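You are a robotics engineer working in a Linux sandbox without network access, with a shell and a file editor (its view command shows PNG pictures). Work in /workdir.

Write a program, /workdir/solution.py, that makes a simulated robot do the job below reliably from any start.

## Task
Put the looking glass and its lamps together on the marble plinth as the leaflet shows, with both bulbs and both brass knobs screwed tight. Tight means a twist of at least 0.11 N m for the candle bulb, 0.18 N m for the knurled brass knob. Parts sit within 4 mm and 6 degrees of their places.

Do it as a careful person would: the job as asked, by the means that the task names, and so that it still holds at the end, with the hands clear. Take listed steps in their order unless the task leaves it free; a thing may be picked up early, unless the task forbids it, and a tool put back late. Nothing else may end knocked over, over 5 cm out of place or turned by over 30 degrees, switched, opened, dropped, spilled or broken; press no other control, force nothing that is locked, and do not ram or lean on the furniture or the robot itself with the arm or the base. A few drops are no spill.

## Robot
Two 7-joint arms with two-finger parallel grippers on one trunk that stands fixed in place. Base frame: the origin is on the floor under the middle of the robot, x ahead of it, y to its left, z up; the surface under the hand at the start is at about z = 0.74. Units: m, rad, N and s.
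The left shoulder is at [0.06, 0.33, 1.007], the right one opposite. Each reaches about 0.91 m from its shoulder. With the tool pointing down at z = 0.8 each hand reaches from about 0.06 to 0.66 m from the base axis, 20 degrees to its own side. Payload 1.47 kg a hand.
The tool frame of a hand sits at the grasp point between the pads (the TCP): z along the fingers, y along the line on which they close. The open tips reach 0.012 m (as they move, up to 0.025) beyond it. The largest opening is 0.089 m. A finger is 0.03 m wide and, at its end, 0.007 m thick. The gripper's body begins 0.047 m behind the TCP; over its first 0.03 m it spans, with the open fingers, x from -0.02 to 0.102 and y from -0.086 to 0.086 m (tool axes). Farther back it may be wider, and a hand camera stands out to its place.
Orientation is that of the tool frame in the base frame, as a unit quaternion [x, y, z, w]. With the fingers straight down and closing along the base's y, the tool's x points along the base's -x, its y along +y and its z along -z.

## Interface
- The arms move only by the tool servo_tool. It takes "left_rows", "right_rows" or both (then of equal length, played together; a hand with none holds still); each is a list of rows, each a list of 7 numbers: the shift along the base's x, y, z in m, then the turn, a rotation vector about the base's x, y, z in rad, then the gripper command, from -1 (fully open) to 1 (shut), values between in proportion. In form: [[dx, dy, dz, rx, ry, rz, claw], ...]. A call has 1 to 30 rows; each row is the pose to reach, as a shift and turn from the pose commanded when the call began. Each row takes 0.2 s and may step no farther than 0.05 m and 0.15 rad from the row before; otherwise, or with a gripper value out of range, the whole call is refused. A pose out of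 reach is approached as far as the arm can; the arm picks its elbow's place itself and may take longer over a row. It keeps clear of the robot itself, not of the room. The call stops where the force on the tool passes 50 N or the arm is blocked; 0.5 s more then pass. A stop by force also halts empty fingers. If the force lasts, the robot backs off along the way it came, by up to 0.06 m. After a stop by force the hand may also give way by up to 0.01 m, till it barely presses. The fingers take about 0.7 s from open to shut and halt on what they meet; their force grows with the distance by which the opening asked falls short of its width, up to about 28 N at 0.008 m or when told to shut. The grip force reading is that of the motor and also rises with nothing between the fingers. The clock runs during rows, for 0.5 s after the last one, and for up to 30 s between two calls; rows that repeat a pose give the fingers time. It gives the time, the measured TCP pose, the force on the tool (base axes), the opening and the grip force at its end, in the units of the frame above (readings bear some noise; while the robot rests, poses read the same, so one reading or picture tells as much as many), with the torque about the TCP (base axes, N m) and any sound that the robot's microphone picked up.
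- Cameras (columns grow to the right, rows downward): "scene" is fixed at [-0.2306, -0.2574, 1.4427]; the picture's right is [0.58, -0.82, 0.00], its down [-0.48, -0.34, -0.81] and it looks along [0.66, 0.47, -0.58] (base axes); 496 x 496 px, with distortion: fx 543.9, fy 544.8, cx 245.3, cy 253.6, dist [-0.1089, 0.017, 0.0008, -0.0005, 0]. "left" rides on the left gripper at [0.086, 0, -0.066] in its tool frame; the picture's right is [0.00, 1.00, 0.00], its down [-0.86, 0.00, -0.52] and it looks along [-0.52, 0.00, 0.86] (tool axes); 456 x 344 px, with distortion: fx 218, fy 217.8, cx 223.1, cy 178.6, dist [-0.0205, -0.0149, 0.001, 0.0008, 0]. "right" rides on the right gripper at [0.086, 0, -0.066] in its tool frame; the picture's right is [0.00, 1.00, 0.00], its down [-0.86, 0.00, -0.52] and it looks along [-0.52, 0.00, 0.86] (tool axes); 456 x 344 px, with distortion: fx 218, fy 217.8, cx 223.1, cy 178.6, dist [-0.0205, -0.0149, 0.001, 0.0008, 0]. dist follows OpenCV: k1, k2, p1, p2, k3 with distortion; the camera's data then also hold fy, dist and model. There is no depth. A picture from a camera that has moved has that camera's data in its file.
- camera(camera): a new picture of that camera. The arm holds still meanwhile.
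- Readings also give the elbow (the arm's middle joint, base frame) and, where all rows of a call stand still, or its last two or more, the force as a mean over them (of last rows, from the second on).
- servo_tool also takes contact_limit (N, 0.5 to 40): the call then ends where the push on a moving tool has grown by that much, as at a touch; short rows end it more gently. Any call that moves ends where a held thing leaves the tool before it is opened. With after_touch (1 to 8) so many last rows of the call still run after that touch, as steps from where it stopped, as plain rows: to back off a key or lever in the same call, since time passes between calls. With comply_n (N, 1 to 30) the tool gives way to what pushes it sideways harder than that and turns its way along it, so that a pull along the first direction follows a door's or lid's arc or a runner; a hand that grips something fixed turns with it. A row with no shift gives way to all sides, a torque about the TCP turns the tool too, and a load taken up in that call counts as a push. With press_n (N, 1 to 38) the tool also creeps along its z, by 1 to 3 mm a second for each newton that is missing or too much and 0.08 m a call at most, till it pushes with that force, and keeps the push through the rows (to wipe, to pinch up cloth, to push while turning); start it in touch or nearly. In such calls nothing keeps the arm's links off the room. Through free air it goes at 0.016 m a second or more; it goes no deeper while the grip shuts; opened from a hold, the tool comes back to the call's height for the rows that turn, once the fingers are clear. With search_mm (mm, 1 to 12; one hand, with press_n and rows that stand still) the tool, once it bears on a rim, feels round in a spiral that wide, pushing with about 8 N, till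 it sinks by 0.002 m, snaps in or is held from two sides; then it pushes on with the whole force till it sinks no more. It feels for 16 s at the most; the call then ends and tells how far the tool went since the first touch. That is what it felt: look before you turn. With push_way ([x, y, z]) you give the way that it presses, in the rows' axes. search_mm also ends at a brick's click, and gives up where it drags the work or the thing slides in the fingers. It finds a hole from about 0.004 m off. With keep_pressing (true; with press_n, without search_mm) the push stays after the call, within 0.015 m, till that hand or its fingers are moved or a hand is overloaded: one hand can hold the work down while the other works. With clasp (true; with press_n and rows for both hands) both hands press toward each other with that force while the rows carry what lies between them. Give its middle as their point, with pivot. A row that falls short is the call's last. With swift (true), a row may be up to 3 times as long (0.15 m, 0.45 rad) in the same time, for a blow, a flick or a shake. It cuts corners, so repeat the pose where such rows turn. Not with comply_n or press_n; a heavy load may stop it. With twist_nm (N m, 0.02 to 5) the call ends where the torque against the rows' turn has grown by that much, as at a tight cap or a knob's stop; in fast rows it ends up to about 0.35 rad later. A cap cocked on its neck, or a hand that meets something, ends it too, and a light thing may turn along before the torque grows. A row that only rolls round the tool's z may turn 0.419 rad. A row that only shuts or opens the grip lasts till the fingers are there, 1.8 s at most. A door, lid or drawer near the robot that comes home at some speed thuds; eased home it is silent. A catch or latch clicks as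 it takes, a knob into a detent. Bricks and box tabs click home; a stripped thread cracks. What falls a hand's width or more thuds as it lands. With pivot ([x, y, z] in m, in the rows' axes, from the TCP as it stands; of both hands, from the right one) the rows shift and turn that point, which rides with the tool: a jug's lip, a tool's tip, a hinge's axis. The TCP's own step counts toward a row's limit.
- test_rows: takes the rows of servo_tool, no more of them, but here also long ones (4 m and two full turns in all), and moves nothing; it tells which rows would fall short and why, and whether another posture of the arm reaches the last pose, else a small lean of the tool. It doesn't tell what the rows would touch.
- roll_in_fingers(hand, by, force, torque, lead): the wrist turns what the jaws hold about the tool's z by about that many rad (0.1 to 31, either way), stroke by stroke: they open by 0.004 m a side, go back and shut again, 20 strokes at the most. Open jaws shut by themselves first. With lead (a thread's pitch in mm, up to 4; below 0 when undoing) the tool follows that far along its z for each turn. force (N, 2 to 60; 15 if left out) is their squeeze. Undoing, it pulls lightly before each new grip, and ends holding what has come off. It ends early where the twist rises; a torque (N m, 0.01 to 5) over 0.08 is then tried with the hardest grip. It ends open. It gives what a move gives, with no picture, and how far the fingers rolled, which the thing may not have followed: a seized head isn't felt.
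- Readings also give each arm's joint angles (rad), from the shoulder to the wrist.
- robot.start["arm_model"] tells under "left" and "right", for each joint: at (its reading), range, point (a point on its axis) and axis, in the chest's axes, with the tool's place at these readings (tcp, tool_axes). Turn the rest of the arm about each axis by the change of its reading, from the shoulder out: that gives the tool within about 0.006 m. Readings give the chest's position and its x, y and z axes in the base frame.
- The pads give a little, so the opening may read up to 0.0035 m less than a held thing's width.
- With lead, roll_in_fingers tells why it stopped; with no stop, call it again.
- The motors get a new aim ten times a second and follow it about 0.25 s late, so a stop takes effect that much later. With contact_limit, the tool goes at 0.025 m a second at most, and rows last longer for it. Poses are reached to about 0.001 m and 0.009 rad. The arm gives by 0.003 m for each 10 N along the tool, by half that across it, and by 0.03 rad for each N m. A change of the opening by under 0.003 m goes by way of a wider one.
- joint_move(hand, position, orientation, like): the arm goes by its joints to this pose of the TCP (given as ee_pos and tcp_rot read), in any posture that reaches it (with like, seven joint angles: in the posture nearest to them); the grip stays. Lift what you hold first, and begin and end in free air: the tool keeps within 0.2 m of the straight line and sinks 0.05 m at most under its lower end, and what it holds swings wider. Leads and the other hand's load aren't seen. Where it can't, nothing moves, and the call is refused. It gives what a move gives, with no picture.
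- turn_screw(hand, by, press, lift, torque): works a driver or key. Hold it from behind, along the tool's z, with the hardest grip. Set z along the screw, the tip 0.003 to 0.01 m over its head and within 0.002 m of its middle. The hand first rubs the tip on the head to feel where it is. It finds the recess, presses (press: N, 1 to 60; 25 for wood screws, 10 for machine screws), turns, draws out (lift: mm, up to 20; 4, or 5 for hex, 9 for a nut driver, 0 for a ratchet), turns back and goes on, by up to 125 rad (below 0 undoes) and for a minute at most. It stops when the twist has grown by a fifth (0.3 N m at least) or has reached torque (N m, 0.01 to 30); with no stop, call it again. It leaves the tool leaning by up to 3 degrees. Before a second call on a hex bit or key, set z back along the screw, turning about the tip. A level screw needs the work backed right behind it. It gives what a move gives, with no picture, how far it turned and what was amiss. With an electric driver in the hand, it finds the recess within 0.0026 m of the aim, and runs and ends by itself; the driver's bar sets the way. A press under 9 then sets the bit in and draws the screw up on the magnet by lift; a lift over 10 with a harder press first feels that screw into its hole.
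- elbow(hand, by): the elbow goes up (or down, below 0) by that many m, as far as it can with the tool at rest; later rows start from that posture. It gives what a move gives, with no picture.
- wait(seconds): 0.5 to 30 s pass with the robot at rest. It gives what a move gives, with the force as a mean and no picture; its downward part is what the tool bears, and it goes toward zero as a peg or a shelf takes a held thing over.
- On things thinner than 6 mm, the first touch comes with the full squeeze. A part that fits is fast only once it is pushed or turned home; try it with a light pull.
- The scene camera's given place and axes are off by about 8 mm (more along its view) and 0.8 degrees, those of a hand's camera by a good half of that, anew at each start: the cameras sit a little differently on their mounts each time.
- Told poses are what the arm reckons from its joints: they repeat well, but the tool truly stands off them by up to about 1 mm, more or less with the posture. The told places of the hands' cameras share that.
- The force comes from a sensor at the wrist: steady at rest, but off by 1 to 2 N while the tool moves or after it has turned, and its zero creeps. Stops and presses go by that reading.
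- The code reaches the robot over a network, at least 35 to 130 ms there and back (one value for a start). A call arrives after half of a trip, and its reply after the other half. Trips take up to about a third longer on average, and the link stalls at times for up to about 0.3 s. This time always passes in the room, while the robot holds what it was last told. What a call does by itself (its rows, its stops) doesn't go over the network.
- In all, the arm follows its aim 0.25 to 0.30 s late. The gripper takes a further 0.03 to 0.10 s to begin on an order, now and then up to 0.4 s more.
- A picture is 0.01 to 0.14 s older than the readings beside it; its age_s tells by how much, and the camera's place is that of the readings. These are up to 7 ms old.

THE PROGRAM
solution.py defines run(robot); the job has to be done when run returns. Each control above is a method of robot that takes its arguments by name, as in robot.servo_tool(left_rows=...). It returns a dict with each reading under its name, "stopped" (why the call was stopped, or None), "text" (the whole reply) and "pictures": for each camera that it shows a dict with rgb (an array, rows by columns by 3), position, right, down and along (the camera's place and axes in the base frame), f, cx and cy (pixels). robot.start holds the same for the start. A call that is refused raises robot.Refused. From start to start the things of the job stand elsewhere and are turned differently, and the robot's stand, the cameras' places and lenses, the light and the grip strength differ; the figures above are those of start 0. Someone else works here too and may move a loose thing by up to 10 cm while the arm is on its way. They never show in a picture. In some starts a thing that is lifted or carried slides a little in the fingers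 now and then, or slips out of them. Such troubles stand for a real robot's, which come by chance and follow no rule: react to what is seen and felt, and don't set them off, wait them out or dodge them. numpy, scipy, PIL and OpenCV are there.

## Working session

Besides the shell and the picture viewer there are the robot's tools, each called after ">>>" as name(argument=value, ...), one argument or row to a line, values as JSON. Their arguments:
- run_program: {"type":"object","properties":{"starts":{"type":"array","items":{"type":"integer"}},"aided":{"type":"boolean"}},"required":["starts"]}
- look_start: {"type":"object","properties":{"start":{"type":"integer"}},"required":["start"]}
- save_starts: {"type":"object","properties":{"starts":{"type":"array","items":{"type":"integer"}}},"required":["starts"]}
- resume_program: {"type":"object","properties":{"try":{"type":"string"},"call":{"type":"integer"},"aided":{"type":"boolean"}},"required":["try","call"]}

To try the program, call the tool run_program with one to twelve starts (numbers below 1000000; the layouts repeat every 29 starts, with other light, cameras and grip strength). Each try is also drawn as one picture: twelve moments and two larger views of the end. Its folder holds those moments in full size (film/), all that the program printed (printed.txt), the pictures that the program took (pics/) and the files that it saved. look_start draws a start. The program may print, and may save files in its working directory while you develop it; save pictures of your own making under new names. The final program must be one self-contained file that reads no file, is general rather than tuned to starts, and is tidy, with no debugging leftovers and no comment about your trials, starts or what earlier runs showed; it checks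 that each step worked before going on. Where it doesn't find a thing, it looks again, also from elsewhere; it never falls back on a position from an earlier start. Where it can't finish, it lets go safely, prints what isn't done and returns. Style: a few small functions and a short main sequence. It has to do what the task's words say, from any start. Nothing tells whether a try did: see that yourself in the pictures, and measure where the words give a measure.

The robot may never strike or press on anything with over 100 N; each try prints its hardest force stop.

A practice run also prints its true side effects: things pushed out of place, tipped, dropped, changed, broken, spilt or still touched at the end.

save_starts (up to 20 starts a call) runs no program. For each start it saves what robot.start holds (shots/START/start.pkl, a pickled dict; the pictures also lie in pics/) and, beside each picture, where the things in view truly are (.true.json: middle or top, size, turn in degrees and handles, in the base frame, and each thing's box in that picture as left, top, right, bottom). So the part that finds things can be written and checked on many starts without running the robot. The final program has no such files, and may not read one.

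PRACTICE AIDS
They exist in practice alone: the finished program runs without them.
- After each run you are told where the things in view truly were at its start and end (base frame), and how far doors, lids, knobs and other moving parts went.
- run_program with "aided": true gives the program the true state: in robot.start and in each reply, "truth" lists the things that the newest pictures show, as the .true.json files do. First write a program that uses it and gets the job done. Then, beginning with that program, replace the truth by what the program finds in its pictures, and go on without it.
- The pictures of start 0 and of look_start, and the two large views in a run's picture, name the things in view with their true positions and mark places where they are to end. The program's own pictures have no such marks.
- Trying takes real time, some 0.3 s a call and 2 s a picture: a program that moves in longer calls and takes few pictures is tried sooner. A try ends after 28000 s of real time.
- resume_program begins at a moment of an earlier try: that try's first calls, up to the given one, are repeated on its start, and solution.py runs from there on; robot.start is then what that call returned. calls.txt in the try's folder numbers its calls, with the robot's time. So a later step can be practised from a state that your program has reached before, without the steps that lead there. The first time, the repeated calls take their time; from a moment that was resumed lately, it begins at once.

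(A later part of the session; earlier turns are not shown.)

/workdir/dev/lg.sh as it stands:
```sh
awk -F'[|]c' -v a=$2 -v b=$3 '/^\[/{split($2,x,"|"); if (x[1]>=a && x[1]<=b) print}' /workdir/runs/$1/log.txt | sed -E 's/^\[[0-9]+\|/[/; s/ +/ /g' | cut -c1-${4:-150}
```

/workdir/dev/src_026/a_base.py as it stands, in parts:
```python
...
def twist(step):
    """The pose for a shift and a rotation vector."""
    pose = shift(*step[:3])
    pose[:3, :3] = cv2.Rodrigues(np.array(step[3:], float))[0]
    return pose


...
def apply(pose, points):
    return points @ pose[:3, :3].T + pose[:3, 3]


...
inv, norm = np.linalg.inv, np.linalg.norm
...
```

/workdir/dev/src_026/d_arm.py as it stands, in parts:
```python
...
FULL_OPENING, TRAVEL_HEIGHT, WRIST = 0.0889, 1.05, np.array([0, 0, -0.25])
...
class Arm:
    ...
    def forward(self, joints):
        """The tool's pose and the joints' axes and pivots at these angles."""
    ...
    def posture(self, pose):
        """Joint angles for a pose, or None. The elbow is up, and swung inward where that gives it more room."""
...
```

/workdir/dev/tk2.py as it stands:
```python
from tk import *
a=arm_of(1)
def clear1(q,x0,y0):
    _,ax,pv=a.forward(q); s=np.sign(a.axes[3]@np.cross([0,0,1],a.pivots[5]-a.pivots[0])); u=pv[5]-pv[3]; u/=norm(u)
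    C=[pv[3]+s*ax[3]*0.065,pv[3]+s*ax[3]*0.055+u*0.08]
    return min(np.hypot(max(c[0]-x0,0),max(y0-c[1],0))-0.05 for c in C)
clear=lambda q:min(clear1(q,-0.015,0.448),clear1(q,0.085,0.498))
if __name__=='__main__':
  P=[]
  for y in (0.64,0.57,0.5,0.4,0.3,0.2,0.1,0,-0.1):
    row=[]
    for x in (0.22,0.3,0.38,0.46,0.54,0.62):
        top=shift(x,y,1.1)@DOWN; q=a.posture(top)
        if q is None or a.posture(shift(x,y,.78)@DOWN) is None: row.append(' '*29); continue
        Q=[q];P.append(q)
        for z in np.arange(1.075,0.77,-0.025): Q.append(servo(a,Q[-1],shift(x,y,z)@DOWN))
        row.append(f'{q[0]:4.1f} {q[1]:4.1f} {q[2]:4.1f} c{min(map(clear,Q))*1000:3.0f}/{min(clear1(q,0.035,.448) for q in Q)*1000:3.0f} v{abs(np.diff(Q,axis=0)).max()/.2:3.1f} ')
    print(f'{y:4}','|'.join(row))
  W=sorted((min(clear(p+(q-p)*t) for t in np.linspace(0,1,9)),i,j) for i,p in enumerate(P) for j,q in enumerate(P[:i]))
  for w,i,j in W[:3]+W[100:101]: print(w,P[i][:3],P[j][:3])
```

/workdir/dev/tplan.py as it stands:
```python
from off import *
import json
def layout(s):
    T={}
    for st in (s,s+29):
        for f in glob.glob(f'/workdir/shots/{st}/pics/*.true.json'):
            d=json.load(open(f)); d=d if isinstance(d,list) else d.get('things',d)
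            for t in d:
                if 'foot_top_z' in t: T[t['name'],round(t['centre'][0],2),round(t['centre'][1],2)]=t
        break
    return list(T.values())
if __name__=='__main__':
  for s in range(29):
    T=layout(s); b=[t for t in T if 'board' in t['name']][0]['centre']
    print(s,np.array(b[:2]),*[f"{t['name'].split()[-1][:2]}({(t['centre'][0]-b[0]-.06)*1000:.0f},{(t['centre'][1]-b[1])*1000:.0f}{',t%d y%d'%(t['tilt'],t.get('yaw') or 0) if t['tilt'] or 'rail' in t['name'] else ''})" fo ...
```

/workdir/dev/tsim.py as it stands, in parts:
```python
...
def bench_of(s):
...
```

View /workdir/v/a.jpg

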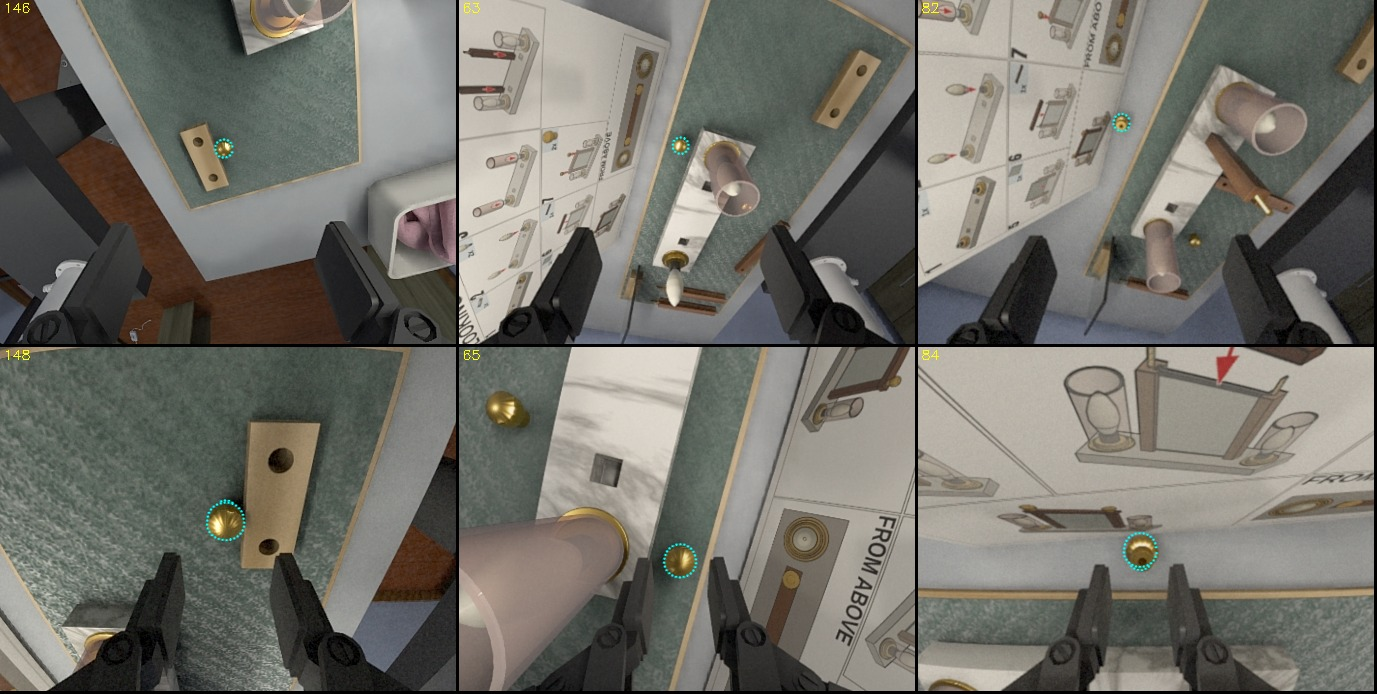

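```bash
cd /workdir/dev
cat > t8.py <<'E'
from off import *
import tsim
for st in (97,114):
    b=tsim.bench_of(st%29); raw={int(l.split()[0]):l for l in open(f'/workdir/runs/026_start{st}/raw.txt')}
    for m in re.finditer(r"\|c(\d+)\|.*REFUSED joint_move \{'hand': '(\w+)', 'position': (\[.*?\]), 'orientation': (\[.*?\])",open(f'/workdir/runs/026_start{st}/log.txt').read()):
        a=b.arms[m[2]=='right']; T=twist([*eval(m[3]),*Rotation.from_quat(eval(m[4])).as_rotvec()]); q1=a.posture(T); q0=np.array(eval(re.search(r' q (\[.*?\])',raw[int(m[1])-1])[1]))
        P=np.array([a.forward(q)[0][:3,3] for q in np.linspace(q0,q1,21)]); d=(P[-1]-P[0])/norm(P[-1]-P[0]); s=np.clip((P-P[0])@d,0,norm(P[-1]-P[0]))
        print(m[1],T[:2,3],'wrist',apply(T,WRIST)[:2],q1.round(2),'dev',norm(P-P[0]-s[:,None]*d,axis=1).max().round(3),norm(P-np.linspace(P[0],P[-1],21),axis=1).max().round(3),'z',P[:,2].min().round(3))
E
python t8.py; sh lg.sh 026_start96 560 600 130 | grep -v found; grep -c REFUSED ../runs/02[2-6]*/log.txt | grep -v ":0"
```

```text
730 [ 0.47  -0.197] wrist [ 0.47  -0.418] [-0.3   0.39  0.    2.27  1.56  2.14  0.55] dev 0.01 0.02 z 1.047
770 [ 0.47  -0.196] wrist [ 0.47  -0.417] [-0.3   0.39  0.    2.27  1.55  2.14  0.55] dev 0.01 0.019 z 1.047
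847 [ 0.47  -0.197] wrist [ 0.47  -0.417] [-0.3   0.39  0.    2.27  1.55  2.14  0.55] dev 0.01 0.019 z 1.046
887 [ 0.47  -0.196] wrist [ 0.47  -0.417] [-0.3   0.39  0.    2.27  1.56  2.14  0.56] dev 0.01 0.021 z 1.046
927 [ 0.47  -0.197] wrist [ 0.47  -0.418] [-0.3   0.39  0.    2.27  1.55  2.14  0.55] dev 0.01 0.022 z 1.047
1004 [ 0.47  -0.196] wrist [ 0.469 -0.417] [-0.3   0.39  0.    2.27  1.56  2.14  0.55] dev 0.01 0.022 z 1.046
1044 [ 0.47  -0.196] wrist [ 0.469 -0.417] [-0.3   0.39  0.    2.27  1.56  2.14  0.55] dev 0.024 0.028 z 1.05
1083 [ 0.47  -0.196] wrist [ 0.47  -0.417] [-0.3   0.39  0.    2.27  1.56  2.14  0.56] dev 0.01 0.02 z 1.046
1160 [ 0.47  -0.197] wrist [ 0.47  -0.418] [-0.3   0.39  0.    2.27  1.55  2.14  0.55] dev 0.01 0.021 z 1.046
1200 [ 0.47  -0.196] wrist [ 0.47  -0.417] [-0.3   0.39  0.    2.27  1.55  2.14  0.55] dev 0.01 0.022 z 1.046
1240 [ 0.47  -0.197] wrist [ 0.469 -0.417] [-0.3   0.39  0.    2.27  1.56  2.14  0.55] dev 0.01 0.02 z 1.046
1317 [ 0.47  -0.196] wrist [ 0.47  -0.417] [-0.3   0.39  0.    2.27  1.56  2.14  0.56] dev 0.01 0.02 z 1.047
661 [ 0.249 -0.254] wrist [ 0.197 -0.162] [ 1.29  0.15  0.    1.78 -0.14  0.8   0.31] dev 0.171 0.172 z 1.05
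[c569|v141] plan right pick [0.538 0.083] yaw 120 tilt 25 c 29.7 -> [ 0.48 -0.08 0.748] lean 0 
[c581|v143] approach knob@[0.5364 0.0867 0.7627] lean 0.0 ERR [ 0.4 -1.3 0.7] true tilt 0 like [0.69, 0.78]
[c588|v143] lower -> -0.5 [-0.1, 0.0, 0.4]
[c591|v143] == MOVE shade [0.4648 0.3517 0.781 ] real 1455 cpu 145
../runs/023_start25/log.txt:2
../runs/026_start114/log.txt:1
../runs/026_start97/log.txt:12
```

```bash
cd /workdir && wc -l src/*.py && cat src/f_task.py
```

```text
  153 src/a_base.py
  164 src/b_see.py
  139 src/c_find.py
  221 src/d_arm.py
  279 src/e_bench.py
  248 src/f_task.py
 1204 total


# ---------------------------------------------------------------- handling

def approach(bench, room, arm, part, grasp, views):
    """Lowers the open hand round a part, looking on the way. Gives the part's pose, or None if it lies otherwise."""
    kind = part.kind
    bench.use(arm).glide(*arm.climb(arm.aim, TRAVEL_HEIGHT))
    arm.grip(kind.gape if room.crowding(grasp, kind.gape) < 6 else kind.width + SLACK)
    arm.travel(shift(z=0.06) @ grasp)
    for last in (False, True):
        views.append(arm.look())
        part.pose = best_part(views, bench.steps, kind, part.place, heading(part.pose[:, 0]), [part.pose]).pose
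        if likeness(views[-1:], kind, part.pose) < 0.2:
            raise Trouble(f"the {kind.name} is not where it was seen")
        face_groove(views, part)
        ways = [(norm(gap(grasp, tool) * [25, 25, 25, 1, 1, 1]), pose, tool)
                for _, pose, tool in grasps(bench.steps, part)]
        change, pose, grasp = min(ways, key=lambda way: way[0], default=(1, None, None))
        if change > 0.3:
            return None
        if not last:
            arm.glide(shift(z=0.055) @ grasp)
        if arm.glide(grasp, step=0.005, touch=6) and norm(gap(arm.pose, grasp)[:3]) > 0.004:
            raise Trouble(f"the hand met something on its way to the {kind.name}")
    return pose


def lift_off(bench, room, arm, part):
    """Lifts the part held a little and, where there is room, takes it in from the table's edge."""
    ways = [shift(x, 0, 0.02 + x / 3) for x in np.arange(0, max(bench.plinth[0, 3] - 0.13 - part.place[0], 0.01), 0.02)]
    free = itertools.takewhile(lambda way: room.has_place(part.kind, way @ part.pose)
                               and room.crowding(way @ arm.aim, part.kind.width) < 2, ways[1:])
    arm.glide(*[way @ arm.aim for way in (ways[0], *free)])


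def take(bench, part, views, goal):
    """Takes a part; gives the arm, where the part is to go, and whether that is the goal."""
    room = Room(bench, [other for other in bench.parts if other is not part])
    face_groove(views, part)
    for _ in range(3):
        arm, grasp, target, final = plan(bench, room, part, goal)
        bench.shunned.append(grasp)
        pose = approach(bench, room, arm, part, grasp, views)
        if pose is not None:
            held, gape = inv(arm.pose) @ pose, arm.opening
            arm.grip(0)
            if abs(arm.opening - part.kind.width) > 0.004:
                arm.grip(gape)
                raise Trouble(f"the fingers missed the {part.kind.name}")
            arm.load, part.pose = Part(part.kind, held), pose
            bench.loose.remove(part)
            bench.shunned[-1] = target @ inv(held)
            lift_off(bench, room, arm, part)
            return arm, target, final
    raise Trouble(f"it is not clear how the {part.kind.name} lies")


def lower(arm, pose, start, end=-0.004, touch=3):
    """Lowers the part held to a height over a pose, then slowly to another, till it bears; gives its height."""
    if not arm.bring(shift(z=start) @ pose, step=0.004, touch=touch + 2):
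        arm.bring(shift(z=end) @ pose, step=0.001 if start - end < 0.045 else 0.0025, touch=touch)
    return (arm.pose @ arm.load.pose)[2, 3] - pose[2, 3]


def set_down(bench, arm, pose):
    bench.carry(arm, shift(z=0.04) @ pose)
    lower(arm, pose, 0.008, -0.01, touch=2.5)
    bench.loose.append(Part(arm.load.kind, arm.pose @ arm.load.pose))
    arm.let_go()
    arm.glide(arm.aim @ shift(z=-0.04), step=0.01)


def unload(arm):
    """Lowers whatever the hand still holds till it bears, and lets it go."""
    if arm.load:
        arm.glide(shift(z=TABLE - arm.aim[2, 3]) @ arm.aim, step=0.003, touch=4)
        arm.let_go()


def put_back(bench, pose):
    """Sets the part held, if any, down where it was taken or, failing that, right below the hand."""
    if bench.arm.load:
        with suppress(Trouble):
            set_down(bench, bench.arm, pose)
    with suppress(Trouble):
        unload(bench.arm)


# ---------------------------------------------------------------- fitting

# For each kind, the heights over its place at which it enters and under which it is in, and how often to feel for it.
ENTRY = {BULB: (0.022, 0.011, 17), SHADE: (0.020, 0.003, 17), POST: (0.030, 0.004, 3),
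         PANE: (0.160, 0.030, 17), RAIL: (0.032, 0.012, 17), KNOB: (0.016, 0.0085, 17)}
NUDGES = [shift()] + [turn(z=a) @ shift(r) @ turn(z=-a) for r, angles in (
    (0.0016, (0, 180, 60, 240, 120, 300)), (0.0032, range(0, 360, 36))) for a in angles]
# Thread pitch in mm, the turn from start to seat in rad, and the twist that counts as tight in N m.
THREADS = {BULB: (2.8, 18.5, 0.11), KNOB: (1.0, 41, 0.18)}


def tip_in(arm, goal):
    """Brings a post's foot into its mortise by one corner first, then straightens it; gives the height reached."""
    def leaning(along, height, angle):
        return goal @ turn(z=45) @ shift(along, 0, MARBLE - goal[2, 3] + height) @ turn(y=angle) @ turn(z=-45)
    arm.bring(leaning(-0.003, (arm.aim @ arm.load.pose)[2, 3] - MARBLE, 8), step=0.008)
    lower(arm, leaning(-0.003, 0, 8), 0.008, touch=2)
    height = (arm.aim @ arm.load.pose)[2, 3] - MARBLE
    arm.bring(leaning(0.004, height, 8), step=0.001)
    arm.bring(*[leaning(0.004, height - 0.003 * k / 8, 8 - k) for k in range(1, 9)])
    arm.bring(leaning(0, height - 0.003, 0))
    return lower(arm, goal, MARBLE - goal[2, 3] + height - 0.003, touch=6)


def insert(bench, arm, goal):
    """Lowers the part held into its place, feeling round for it where it bears too high."""
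    kind = arm.load.kind
    start, seated, tries = ENTRY[kind]
    bench.carry(arm, shift(z=max(start, 0.07) + 0.025) @ goal)
    for nudge in NUDGES[:tries]:
        height = tip_in(arm, goal @ nudge) if kind is POST else lower(arm, goal @ nudge, start)
        if height < seated:
            return
        arm.bring(shift(z=height + (0.03 if kind is POST else 0.007)) @ goal @ nudge, step=0.004)
        start = height + 0.005
    raise Trouble(f"the {kind.name} does not go into its place")


def number_after(words, text):
    found = re.search(words + r" (-?\d+\.?\d*)", text)
    return float(found[1]) if found else 0


def screw_in(arm):
    """Turns the part held until it is tight and lets it go; tells whether it got tight at the end of its thread."""
    kind, arm.load, turned = arm.load.kind, None, 0
    pitch, angle, tight = THREADS[kind]
    asked = 1.4 * tight
    for _ in range(6):
        stopped = arm.call("roll_in_fingers", hand=arm.side, by=28, force=15, torque=asked, lead=pitch) or ""
        arm.aim, arm.claw = arm.pose, 1 - 2 * arm.opening / FULL_OPENING
        turned += number_after("fingers rolled:", arm.reply["text"])
        torque = asked if "torque asked for" in stopped else number_after("at about", stopped)
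        if torque > 1.2 * tight or turned > 2 * angle:
            break
    arm.grip(kind.gape)
    return torque > tight and turned > 0.7 * angle


def shows(views, kind, goal):
    """Whether the views show a part in its place."""
    pose = fit(views, kind, goal, [0, 1])
    return likeness(views, kind, pose) > 0.15 and norm(gap(goal, pose)) < 0.01


def confirm(bench, arm, kind, goal):
    """Lifts the open hand off a part and looks whether that is in its place; in doubt, from all sides."""
    views = [arm.look()]
    arm.glide(shift(z=0.05) @ arm.aim, step=0.01)
    if not shows(views + [arm.look()], kind, goal) and not shows(bench.close_views(arm, goal[:2, 3], 0.05), kind, goal):
        raise Trouble(f"the {kind.name} is not in its place")


def fit_part(bench, arm, goal):
    """Puts the part held in its place for good."""
    kind = arm.load.kind
    insert(bench, arm, goal)
    tight = screw_in(arm) if kind in THREADS else arm.let_go()
    confirm(bench, arm, kind, goal)
    if kind in THREADS and not tight:
        bench.faults.append(f"a {kind.name} did not get tight")
    bench.fitted.append(Part(kind, goal))
    bench.wanted.remove(kind)


def move(bench, kind, goal, near):
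    """Fits a part of this kind at the goal; with no goal, sets the one near a place down on a free spot."""
    bench.shunned = []
    for attempt in range(14):
        part, views = bench.locate(kind, near)
        try:
            arm, target, final = take(bench, part, views, goal)
            (fit_part if final else set_down)(bench, arm, target)
            if final or goal is None:
                return
            near = target[:2, 3]
        except Trouble as trouble:
            print(f"Trying again: {trouble}.")
            put_back(bench, part.pose)
            if bench.arm.load:
                raise
            if bench.lacks(kind):
                bench.scan(bench.arm.pose[:2, 3])
            elif attempt % 3 == 2:
                bench.survey()
    raise Trouble(f"the {kind.name} could not be fitted")


def clear_the_way(bench, coming):
    """Moves off those parts that the hand could hardly get at once the coming one is fitted."""
    bare, built = Room(bench, bench.fitted[:1]), Room(bench, bench.fitted + [coming])
    for part in [p for p in bench.loose if p.kind not in (coming.kind, PANE)]:
        if pick_cost(bench, built, part) > pick_cost(bench, bare, part) + 1.5:
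            with suppress(Trouble):
                move(bench, part.kind, None, part.place)


def square_frame(bench):
    """Squeezes the rail at its place, since tightening a knob twists the frame."""
    arm, rail = bench.fitter, next(part for part in bench.fitted if part.kind is RAIL)
    grasp = rail.pose @ shift(z=RAIL.hold) @ DOWN
    arm.travel(shift(z=0.04) @ grasp)
    arm.glide(grasp, step=0.004, touch=5)
    for opening in 0, RAIL.width + SLACK, RAIL.gape:
        arm.grip(opening)
    confirm(bench, arm, RAIL, rail.pose)


# Each part in the leaflet's order, with its place along the plinth and the height of its foot over the marble.
STEPS = [(BULB, -0.134, 0.013), (BULB, 0.134, 0.013), (SHADE, -0.134, 0.003), (SHADE, 0.134, 0.003),
         (POST, -0.074, -0.022), (POST, 0.074, -0.022), (PANE, 0, 0), (RAIL, 0, 0.152),
         (KNOB, -0.074, 0.168), (KNOB, 0.074, 0.168)]


def assemble(bench):
    bench.explore()
    for kind, along, height in STEPS:
        goal = bench.plinth @ shift(0, along, height) @ turn(z=90 - 90 * np.sign(along))
        clear_the_way(bench, Part(kind, goal))
        move(bench, kind, goal, goal[:2, 3])
        if kind is KNOB:
            square_frame(bench)


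def withdraw(bench):
    """Lets go of what is still held and takes both hands clear."""
    for arm, step in itertools.product(bench.arms, (unload, Arm.park)):
        with suppress(Trouble):
            step(arm)


def run(robot):
    bench = Bench(robot)
    try:
        assemble(bench)
    except Exception as error:
        bench.faults += [str(error)] + [f"a {kind.name} is not fitted" for kind in bench.wanted]
    withdraw(bench)
    print(f"Not done: {'; '.join(bench.faults)}." if bench.faults else "The looking glass is put together.")
```

```bash
cd /workdir && cat src/d_arm.py src/e_bench.py
```

```text
# ---------------------------------------------------------------- arms

FULL_OPENING, TRAVEL_HEIGHT, WRIST = 0.0889, 1.05, np.array([0, 0, -0.25])
HOUSING = np.array([[75, 0, 0], [69, 30, 18], [63, 60, 36], [0, 120, 78]]) / 1000    # left of, along and over the elbow


class Arm:
    """An arm with its gripper and camera. `aim` is the pose last commanded, `load` the part held (tool frame)."""

    def __init__(self, robot, side):
        self.robot, self.side, self.reply = robot, side, robot.start
        model, chest = robot.start["arm_model"][side], np.array(robot.start["chest axes"])
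        self.zero, self.limits = np.array(model["at"]), np.array(model["range"]) + [0.06, -0.06]
        self.axes, self.pivots = model["axis"] @ chest, model["point"] @ chest + robot.start["chest position"]
        self.axes /= norm(self.axes, axis=1)[:, None]
        self.shoulder, self.outward = self.pivots[0], np.sign(self.pivots[0, 1])
        self.home = self.aim = self.pose
        self.lane = -0.22, 0.55             # how far toward its own side the wrist may go, near the trunk
        self.corner = 0.08, 0.44, 1.35      # of the clothes rail on the left wall
        self.mount = shift(0.0863, 0, -0.066) @ turn(y=-31.13) @ turn(z=90)
        self.claw, self.load, self.white = -1.0, None, None

    @property
    def pose(self):
        rotation = Rotation.from_quat(self.reply[self.side + "_tcp_rot"])
        return twist([*self.reply[self.side + "_ee_pos"], *rotation.as_rotvec()])

    @property
    def opening(self):
        return self.reply[self.side + "_gripper_width"]

    @property
    def joints(self):
        return np.array(self.reply[self.side + "_joint angles"])

    def forward(self, joints):
        """The tool's pose and the joints' axes and pivots at these angles."""
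        link, axes, pivots = shift(), [], []
        for axis, pivot, angle in zip(self.axes, self.pivots, joints - self.zero):
            axes.append(link[:3, :3] @ axis)
            pivots.append(apply(link, pivot))
            link = link @ twist([*pivot, *axis * angle]) @ shift(*-pivot)
        return link @ self.home, np.array(axes), np.array(pivots)

    def inverse(self, pose, joints):
        """Joint angles for a pose, from a guess whose third angle is kept; None if the arm would be fully stretched."""
        for _ in range(30):
            tool, axes, pivots = self.forward(joints)
            miss = gap(tool, pose) * [1, 1, 1, 0.3, 0.3, 0.3]
            if norm(miss) < 3e-4:
                span = norm(pivots[3] - pivots[0]) + norm(pivots[5] - pivots[3])
                return joints if 0.17 < norm(pivots[5] - pivots[0]) < span - 0.008 and abs(joints[6]) < 2.95 else None
            rates = np.c_[np.cross(axes, tool[:3, 3] - pivots), 0.3 * axes]
            rates[2] = 0
            step = rates @ np.linalg.solve(rates.T @ rates + 1e-4 * np.eye(6), miss)
            joints = joints + step / max(1, abs(step[:6]).max() / 0.4)
            joints = np.r_[np.clip(joints[:6], *self.limits[:6].T), (joints[6] + np.pi) % (2 * np.pi) - np.pi]

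    def elbow_room(self, joints):
        """How far the forearm's housing, which bulges to the elbow's left, is from the corner that it keeps out of."""
        _, axes, pivots = self.forward(joints)
        housing = pivots[3] + HOUSING @ [axes[3], -axes[4], np.cross(axes[3], axes[4])]
        return norm(np.clip(housing - self.corner, [0, -1, -1], [1, 0, 1]), axis=1).min() - 0.065

    def posture(self, pose):
        """Joint angles for a pose, or None. The elbow is up, and swung inward where that gives it more room."""
        wrist = apply(pose, WRIST) - self.shoulder
        guess = np.array([-self.outward * np.radians(heading(wrist)), 0, 0, 1.9, 0, 1.2, 0])
        guess[6] = self.outward * gap(self.forward(guess)[0], pose)[5]
        joints = self.inverse(pose, guess) if norm(wrist) < 0.73 else None
        for _ in range(3):
            if joints is None or self.elbow_room(joints) > 0.08:
                return joints
            swung = self.inverse(pose, joints + np.sign(joints[1]) * np.array([0.3, 0, -0.3, 0, 0, 0, 0]))
            if swung is None or swung[1] * joints[1] < 0 or self.elbow_room(swung) < self.elbow_room(joints):
                break
            joints = swung
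        return joints if self.elbow_room(joints) > 0.03 else None

    def call(self, control, **arguments):
        """Runs a control and gives why it stopped, if it did."""
        try:
            self.reply = getattr(self.robot, control)(**arguments)
        except self.robot.Refused as refusal:
            raise Trouble(f"{control} was refused: {refusal}") from None
        if self.load and self.opening < self.load.kind.width / 2:
            lost, self.load, self.aim = self.load, None, self.pose
            raise Trouble(f"the {lost.kind.name} slipped out of the fingers")
        return self.reply["stopped"]

    def glide(self, *poses, step=0.025, touch=None):
        """Moves straight through poses; with `touch`, only until the push grows by that many N. Tells if it did."""
        way, limit = [self.aim], {"contact_limit": touch} if touch else {}
        for pose in poses:
            start, whole = way[-1], gap(way[-1], pose)
            count = int(np.ceil(max(norm(whole[:3]), norm(whole[3:]) / 4) / step - 1e-3))
            way += [moved(start, whole * (i + 1) / count) for i in range(count)]
        for first in range(0, len(way) - 1, 30):
            rows = [[*gap(self.aim, pose).tolist(), self.claw] for pose in way[first + 1:first + 31]]
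            stopped = self.call("servo_tool", **{self.side + "_rows": rows}, **limit)
            if not stopped:
                self.aim = way[first + len(rows)]
            elif "row's line" in stopped:
                start, end = way[first + int(re.search(r"row (\d+)", stopped)[1]) - 1:][:2]
                row = gap(start, end)
                along = gap(start, self.pose)[:3] @ row[:3] / (row[:3] @ row[:3] + 1e-12)
                self.aim = moved(start, np.r_[row[:3] * along, row[3:] * np.clip(along, 0, 1)])
                return True
            else:
                self.aim = self.pose
                raise Trouble(stopped)
        return False

    def jump(self, pose):
        """Goes to a pose by the joints."""
        joints, orientation = self.posture(pose), Rotation.from_matrix(pose[:3, :3]).as_quat()
        if joints is None:
            raise Trouble("a pose is out of reach")
        stopped = self.call("joint_move", hand=self.side, position=pose[:3, 3].tolist(),
                            orientation=orientation.tolist(), like=joints.tolist())
        self.aim = self.pose if stopped else pose
        if stopped:
            raise Trouble(stopped)

    def route(self, joints, poses, count):
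        """Joint angles on the way from these through poses, so many to each; none if a pose is out of reach."""
        stops = [joints, *map(self.posture, poses)]
        if any(stop is None for stop in stops):
            return []
        return list(np.vstack(np.linspace(stops[:-1], stops[1:], count + 1)[1:]))

    def risk(self, poses, height):
        """Grows as the elbow lacks room, or the tool sinks under a height, if the arm jumps through these poses."""
        return max((max(0, 0.03 - self.elbow_room(q), (height - 0.02 - self.forward(q)[0][2, 3]) / 3)
                    for q in self.route(self.joints, poses, 8)), default=np.inf)

    def within_reach(self, pose, most):
        """This pose, drawn toward the middle of the arm's range as need be; unchanged if `most` is too little."""
        out = (apply(pose, WRIST) - self.shoulder) * [1, 1, 0]
        direction = np.sign(0.45 - norm(out)) * out / norm(out)
        drawn = (shift(*direction * pull) @ pose for pull in np.arange(0, most, 0.015))
        return next((p for p in drawn if self.posture(p) is not None), pose)

    def climb(self, pose, height):
        """Poses from this one up to a height."""
        way = [pose]
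        while way[-1][2, 3] < height - 0.001:
            way.append(self.within_reach(shift(z=min(0.05, height - way[-1][2, 3])) @ way[-1], 0.05))
        return way

    def in_lane(self, pose):
        """Whether the wrist is clear of the trunk, the other arm and the wall."""
        ahead, aside, _ = apply(pose, WRIST) * [1, self.outward, 1]
        inner, outer = self.lane[0], self.lane[1] + np.clip(ahead - 0.42, 0, 0.08)
        return ahead > 0.19 and inner < aside < outer and pose[1, 3] * self.outward > inner - 0.05

    def reaches(self, pose, obstacles):
        """Whether the hand can come straight down to a pose and back off again, the forearm clear of obstacles."""
        joints = self.posture(pose) if self.in_lane(pose) else None
        if joints is None:
            return False
        forearm = np.linspace(*self.forward(joints)[2][[5, 3]], 9)
        if forearm[0, 2] < TABLE + 0.09 or obstacles.query(forearm)[0].min() < 0.075:
            return False
        above, behind = self.climb(shift(z=0.06) @ pose, 1.11), self.climb(pose @ shift(z=-0.04), TRAVEL_HEIGHT)
        way = self.route(joints, above + behind[::-1], 2)
        return bool(way) and all(self.elbow_room(q) > 0.03 and abs(q[5]) > 0.12 and abs(q[6]) < 2.7 for q in way)

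    def detours(self, pose, height):
        """Yields lists of stops on the way to a pose, the most direct first."""
        yield [pose]
        halfway = self.climb(self.forward((self.joints + self.posture(pose)) / 2)[0], height)[-1]
        asides = [shift(x, y) for y in (0, -0.1, -0.2, -0.3) for x in (0, 0.07, -0.07, 0.14)]
        yield from ([aside @ halfway, pose] for aside in asides)
        yield from ([aside @ self.aim, aside @ pose, pose] for aside in asides)

    def travel(self, pose, height=TRAVEL_HEIGHT):
        """Goes up to a height, across by a way that leaves the elbow room, and down to a pose."""
        self.glide(*self.climb(self.aim, height))
        *way, top = self.climb(pose, height)
        best, least = [], max(0.018, 0.032 - self.elbow_room(self.joints))
        for stops in self.detours(top, height) if self.posture(top) is not None else []:
            if least and (risk := self.risk(stops, height)) < least:
                best, least = stops, risk
        if not best:
            raise Trouble("a pose is out of reach")
        for stop in best:
            self.jump(stop)
        self.glide(*way[::-1])

    def unfold(self):
        """Reaches straight ahead, which draws the elbow forward, and takes up the usual posture."""
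        (x, y, z), unwind = self.aim[:3, 3], -self.outward * self.joints[6] / 3
        ahead = moved(self.aim, [0.62 - x, np.clip(y, -0.3, 0.3) - y, 1.07 - z, 0, 0, unwind])
        self.glide(self.within_reach(ahead, 0.1))
        self.jump(self.aim)

    def park(self):
        rest = shift(0.62, 0.48 * self.outward, 1.07) @ DOWN
        if norm(gap(self.aim, rest)) > 0.01:
            self.travel(rest)

    def grip(self, opening):
        before, self.claw = self.claw, max(1 - 2 * opening / FULL_OPENING, -1.0)
        if self.claw != before:
            self.call("servo_tool", **{self.side + "_rows": [[0.0] * 6 + [self.claw]]})

    def look(self):
        self.call("wait", seconds=0.5)
        return View(self, self.robot.camera(camera=self.side)["pictures"][self.side])

    def bring(self, *poses, **how):
        """Glides so that the part held goes through these poses."""
        return self.glide(*[pose @ inv(self.load.pose) for pose in poses], **how)

    def let_go(self):
        kind, self.load = self.load.kind, None
        self.grip(kind.width + 0.005)
        self.grip(kind.gape)


# ---------------------------------------------------------------- the bench

# Where the hands look from, as (x, y, tilt); the first view of each sets its camera's white.
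OUTLOOKS = {
    "left": [(0.42, 0.1, 15), (0.55, 0.14, 33), (0.55, 0.32, 33), (0.55, 0.5, 33), (0.44, 0.47, 15), (0.42, 0.3, 15)],
    "right": [(0.42, 0.03, 15), (0.42, -0.15, 15), (0.42, -0.33, 15), (0.6, -0.32, 25), (0.6, -0.16, 25), (0.6, 0, 25)],
}
TABLE_CORNERS = (0.15, -0.5), (0.9, 0.7)


class Bench:
    """What is known of the table: the parts still loose, those fitted, the felt, and other things as `clutter`."""

    def __init__(self, robot):
        self.arms = self.fitter, self.helper = Arm(robot, "left"), Arm(robot, "right")
        self.wanted = [BULB, BULB, SHADE, SHADE, POST, POST, PANE, RAIL, KNOB, KNOB]
        self.loose, self.fitted, self.steps, self.shunned, self.faults = [], [], [], [], []
        self.arm = self.plinth = self.felt = self.clutter = None
        self.surveys = 0

    @property
    def parts(self):
        return self.fitted + self.loose

    def use(self, arm):
        """Parks the other arm."""
        self.arms[arm is self.fitter].park()
        self.arm = arm
        return arm

    def views_of_table(self, arm):
        """Views from the outlooks, which shift a little from one survey to the next."""
        self.use(arm).grip(FULL_OPENING)
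        aside, views = 0.03 * np.sin(2 * self.surveys), []
        for x, y, tilt in OUTLOOKS[arm.side]:
            with suppress(Trouble):
                arm.travel(shift(x + aside, y + aside, 1.06) @ turn(z=500 * aside) @ turn(y=-tilt) @ DOWN)
                views.append(arm.look())
        return views

    def views_around(self, arm, place, height=TRAVEL_HEIGHT, out=0.0):
        """Views of a place from four sides."""
        yaws = heading(place - arm.shoulder[:2]) + np.array([-135, -45, 45, 135])
        views = []
        for yaw in yaws[::-1] if arm.joints[6] > 0 else yaws:
            pose = shift(*place, height) @ turn(z=yaw) @ shift(out) @ DOWN
            pose[:2, 3] = max(pose[0, 3], 0.2), np.clip(pose[1, 3] * arm.outward, *arm.lane) * arm.outward
            with suppress(Trouble):
                self.use(arm).travel(arm.within_reach(pose, 0.3), height if views else TRAVEL_HEIGHT)
                arm.grip(FULL_OPENING)
                views.append(arm.look())
        return views

    def close_views(self, arm, place, out):
        """Views around a place from as low as the things near it allow."""
        things = [(part.cloud, 0.2) for part in self.parts] + [(self.clutter, 0.12)]
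        near = np.vstack([points[norm(points[:, :2] - place, axis=1) < out + radius] for points, radius in things])
        return self.views_around(arm, place, np.clip(near[:, 2].max(initial=0) + 0.035, 0.9, TRAVEL_HEIGHT), out)

    def find_plinth(self):
        """Finds the plinth by its two brass discs, and gives the views that show it."""
        for self.surveys in range(3):
            views, mount = self.views_of_table(self.fitter), self.fitter.mount
            for place, yaw in itertools.islice(blobs(*votes(views, self.steps, *TABLE_CORNERS), SOCKETS), 2):
                around = self.views_around(self.fitter, place)
                guess = shift(*place, MARBLE) @ turn(z=(yaw + 90) % 180 - 90)
                self.plinth = calibrate(views + around, fit(around, PLINTH, guess, SLIDE, (16, 12, 12, 10)))
                if likeness(around, PLINTH, self.plinth) > 0.55:
                    return views + around
                self.fitter.mount = mount
        raise Trouble("the plinth was not found")

    def explore(self):
        """Finds the plinth and the parts, and calibrates both cameras on the plinth."""
        for arm in self.arms:
            arm.unfold()
        left = self.find_plinth()
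        aside, *ends = apply(self.plinth, np.array([[-0.03, -0.12, 0], [0, -0.1, 0], [0, 0.1, 0]]))[:, :2]
        right = self.views_of_table(self.helper) + self.views_around(self.helper, aside)
        calibrate(right, self.plinth)
        self.fitted = [Part(PLINTH, self.plinth)]
        self.steps = [(faces_of(apply(self.plinth, box(38, 163, 9000))), MARBLE - FELT)]
        self.fitter.lane = self.fitter.lane[0], self.plinth[1, 3] + 0.39
        self.fitter.corner = self.plinth[:3, 3] + [-0.53, 0.32, 0.574]
        self.survey(left + right)
        close = [view for end in ends for view in self.close_views(self.fitter, end, 0)]
        self.plinth = calibrate(left + close, self.plinth)

    def survey(self, views=None):
        """Looks over the whole table."""
        self.surveys += 1
        views = views or self.views_of_table(self.helper) + self.views_of_table(self.fitter)
        grid, seen = votes(views, self.steps, *TABLE_CORNERS)
        if self.felt is None:
            self.felt = find_felt(grid, seen)
            self.steps.append((self.felt, FELT - TABLE))
            filled = np.cumprod(share(seen, WHITE | CREAM | PINK | TAN | BRASS | WOOD) > 0.9, axis=2)
            filled = ndimage.binary_opening(filled, np.ones((3, 3, 1)))[::2, ::2]
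            self.clutter = grid[::2, ::2][filled & ~ndimage.binary_erosion(filled, border_value=1)]
        self.notice(views, grid, seen, self.loose)

    def scan(self, place):
        """Looks closely around a place."""
        arm = min(self.arms, key=lambda a: norm(place - a.shoulder[:2]) - 0.1 * (a is self.fitter))
        views = self.close_views(arm, place, 0.05)
        if len(views) > 1:
            expected = [part for part in self.loose if norm(part.place - place) < 0.12]
            self.notice(views, *votes(views, self.steps, place - 0.22, place + 0.22), expected, place)
        return views

    def lacks(self, kind):
        return sum(part.kind is kind for part in self.loose) < self.wanted.count(kind)

    def notice(self, views, grid, seen, expected, place=None):
        """Replaces the parts expected by those that the views show, near a place if one is given."""
        self.loose, kinds = [part for part in self.loose if part not in expected], dict.fromkeys(self.wanted)
        for sought, guesses in (kinds, expected), (filter(self.lacks, kinds), []):
            found = find_parts(views, self.steps, grid, seen, sought, guesses, self.parts)
            found = self.loose + [p for p in found if place is None or norm(p.place - place) < 0.16]
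            found.sort(key=lambda p: -p.score)
            self.loose = [p for kind in kinds for p in [p for p in found if p.kind is kind][:self.wanted.count(kind)]]
        known = np.vstack([part.cloud for part in self.parts if part.kind is not PANE])
        self.clutter = self.clutter[KDTree(known[:, :2]).query(self.clutter[:, :2])[0] > 0.02]

    def locate(self, kind, near):
        """A loose part of this kind, near a place if possible, with fresh views of it."""
        nooks = self.plinth[:2, 3] + np.mgrid[-0.17:0.2:0.28, -0.55:0.5:0.2].reshape(2, -1).T
        for search in [self.survey] * 2 + [partial(self.scan, nook) for nook in nooks] + [self.survey]:
            if self.lacks(kind):
                search()
            for part in sorted((p for p in self.loose if p.kind is kind), key=lambda p: norm(p.place - near))[:1]:
                views = self.scan(part.place)
                for found in self.loose:
                    if found.kind is kind and norm(found.place - part.place) < 0.025:
                        return found, views
        raise Trouble(f"no {kind.name} was found")

    def free_spots(self, footprints, kind):
        """Places on the felt, each with a cost, where the left hand has room to take such a part from above."""
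        places = np.mgrid[0.25:0.8:0.01, -0.2:0.7:0.01, FELT:1].reshape(3, -1).T
        from_plinth = norm(np.maximum(abs(apply(inv(self.plinth), places)) - [0, 0.15, 1], 0), axis=1)
        reach = norm((places - self.fitter.shoulder)[:, :2], axis=1)
        in_reach = (0.34 - kind.hold / 3 < reach) & (reach < 0.66)
        places = places[(distance(self.felt, places) < -0.042) & (from_plinth > 0.135) & in_reach]
        room = footprints.query(places[:, :2])[0]
        while room.max(initial=0) > 0.04:
            spot = places[room.argmax()]
            yield 3 * np.exp((0.04 - room.max()) / 0.02), spot
            room[norm(places - spot, axis=1) < 0.045] = 0

    def carry(self, arm, pose):
        """Takes the part held over everything else to a pose."""
        hang = norm(arm.load.cloud, axis=1).max() if arm.load.kind is not RAIL else 0
        top = max(part.cloud[:, 2].max() for part in self.parts)
        arm.travel(pose @ inv(arm.load.pose), max(TRAVEL_HEIGHT, top + 0.03 + hang))


# ---------------------------------------------------------------- planning

SLACK = 0.006                               # the least by which the fingers open wider than a part
OFF_CENTRE = 0, -0.03, 0.03, -0.06, 0.06    # where a long part may be taken


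class Room:
    """The room that is left by some parts, the clutter and the arms' pedestals."""

    def __init__(self, bench, parts):
        pedestals = [arm.shoulder + lathe(*[(z, 75) for z in range(-260, 100, 25)]) for arm in bench.arms]
        self.solids, self.clutter = np.vstack(pedestals + [part.cloud for part in parts]), bench.clutter
        self.obstacles = KDTree(np.r_[self.solids, self.clutter])
        self.footprints = KDTree(self.obstacles.data[:, :2])
        self.fitter, self.shunned, self.reached = bench.fitter, bench.shunned, {}

    def reaches(self, tool, arm):
        key = arm.side, (tool.round(5) + 0).tobytes()
        if key not in self.reached:
            self.reached[key] = arm.reaches(tool, self.obstacles)
        return self.reached[key]

    def has_place(self, kind, pose):
        return self.footprints.query(apply(pose, kind.cloud[::9])[:, :2])[0].min() > 0.02

    def is_handy(self, kind, pose):
        """Whether the left hand could take a part from straight above, if it stood about where this pose has it."""
        places = apply(pose, kind.middle)[:2] + box(12, 12, 0)[::2, :2]
        return all(self.reaches(shift(*place, FELT + kind.hold) @ DOWN, self.fitter) for place in places)

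    def crowding(self, tool, opening):
        """A cost that grows as a hand at this pose comes near the solids, the clutter or a pose tried before."""
        def clearance(points):
            local = apply(inv(tool), points)
            near = (abs(local - [0.02, 0, -0.13]) < [0.14, 0.14, 0.21]).all(1)
            return hand(opening).distance(local[near]).min(initial=0.06)
        tried = sum(np.exp(-norm((tool - pose) * [3, 3, 3, 30]) ** 2) for pose in self.shunned)
        return 10 * np.exp(-clearance(self.solids) / 0.006) + 3 * np.exp(-clearance(self.clutter) / 0.02) + 3 * tried


def tool_at(steps, kind, pads):
    """The tool's pose for the middle of its pads, raised where the fingers would touch the floor."""
    tool = pads @ DOWN @ shift(z=-0.012)
    lowest = apply(tool, hand(kind.width).points)[:, 2].min()
    return shift(z=max(0, floor_under(steps, pads[:3, 3]) + 0.002 - lowest)) @ tool


def top_grasps(steps, kind, pose):
    yaws = range(0, 360, 90 if kind is POST else kind.symmetry)
    for yaw, tilt, along in itertools.product(yaws, (0, -25, 25), OFF_CENTRE if kind is RAIL else [0]):
        turned = (shift(*pose[:3, 3]) if kind in ROUND else pose) @ turn(z=yaw)
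        tool = tool_at(steps, kind, turned @ shift(along, 0, kind.hold - 0.012) @ turn(y=tilt))
        yield abs(tilt) / 25 + 15 * abs(along), pose if kind is POST else turned, tool


def side_grasps(steps, kind, pose):
    yaws, slope = (range(0, 360, 30), 180) if lean(pose) > 160 else ([heading(pose[:, 2])], lean(pose))
    tilts, offsets = range(-30, 31, 15), OFF_CENTRE if kind is POST else [0]
    for yaw, tilt, side, along in itertools.product(yaws, tilts, (0, 180), offsets):
        waist = shift(*apply(pose, np.array([0, 0, kind.waist + along]))) @ turn(z=yaw)
        tool = tool_at(steps, kind, waist @ turn(y=tilt) @ turn(z=side))
        yield 0.1 + 15 * abs(along), waist @ turn(y=slope) @ shift(z=-kind.waist - along), tool


def grasps(steps, part):
    """Yields ways to take a part, as (cost, its pose, the tool's pose). Only those of no cost do for fitting it."""
    kind = part.kind
    upturned = part.pose @ shift(z=2 * kind.middle[2]) @ DOWN
    for pose in [part.pose, upturned] if kind in (SHADE, RAIL) else [part.pose]:
        if lean(pose) < (40 if kind is RAIL else 12):
            yield from top_grasps(steps, kind, pose)
        elif kind.waist:
            yield from side_grasps(steps, kind, pose)


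def set_downs(kind, pose, offset, spots):
    """Yields (cost, pose) for setting a part down: upright, or nearer to it where the hand cannot lean so far."""
    body = np.vstack(hand(kind.gape).pieces[2:])
    for tilt in [] if kind is PANE else [0] if lean(pose) < 40 else [0, 72, 92, 180] if kind is KNOB else [0, 90]:
        rest = shift(z=-apply(turn(y=tilt), kind.points)[:, 2].min()) @ turn(y=tilt)
        rest = shift(*-apply(rest, kind.middle)[:2]) @ rest
        if apply(rest @ offset, body)[:, 2].min() > 0.008:
            slant = lean(rest @ offset @ DOWN)
            for way, (cost, spot) in itertools.product([turn(z=yaw) @ rest for yaw in range(0, 360, 15)], spots):
                yield cost + tilt / 18 + (slant / 60) ** 2, shift(*spot) @ way


def options(bench, room, part, goal):
    """Yields moves for a part: cost (but for crowding at the end), grasp, last tool pose, target, and if final."""
    kind, spots = part.kind, list(bench.free_spots(room.footprints, part.kind))
    for effort, pose, grasp in grasps(bench.steps, part):
        offset, pick = inv(pose) @ grasp, effort + room.crowding(grasp, kind.width + SLACK)
        for cost, target in set_downs(kind, pose, offset, spots):
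            tool = target @ offset
            yield pick + 4 + cost + 8 * max(0, 0.3 - apply(tool, WRIST)[0]), grasp, tool, target, False
        for yaw in range(0, 360, kind.symmetry) if effort == 0 and goal is not None else []:
            tool = goal @ turn(z=yaw) @ offset
            yield pick - 0.1 * tool[0, 0], grasp, tool, goal @ turn(z=yaw), True


def plan(bench, room, part, goal):
    """The least cramped move, to the goal or else to a free spot: arm, grasp, target, and if that is the goal."""
    best, limit = None, 40
    for cost, grasp, tool, target, final in sorted(options(bench, room, part, goal), key=lambda move: move[0]):
        for arm in bench.arms[:1] if final else bench.arms:
            if cost < limit - 0.2 and room.reaches(grasp, arm) and (final or room.has_place(part.kind, target)):
                total = cost + room.crowding(tool, part.kind.gape)
                if total < limit and (final or room.is_handy(part.kind, target)) and room.reaches(tool, arm):
                    best, limit = (arm, grasp, target, final), total
    if best is None:
        raise Trouble(f"there is no way to take the {part.kind.name}")
    return best


def pick_cost(bench, room, part):
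    """How hard it is to get at a part in such a way that it can be set down."""
    ways = [(effort + room.crowding(tool, part.kind.gape), tool) for effort, pose, tool in grasps(bench.steps, part)
            if any(set_downs(part.kind, pose, inv(pose) @ tool, [(0, ())]))]
    ways.sort(key=lambda way: way[0])
    return next((cost for cost, tool in ways if any(room.reaches(tool, arm) for arm in bench.arms)), 99)
```

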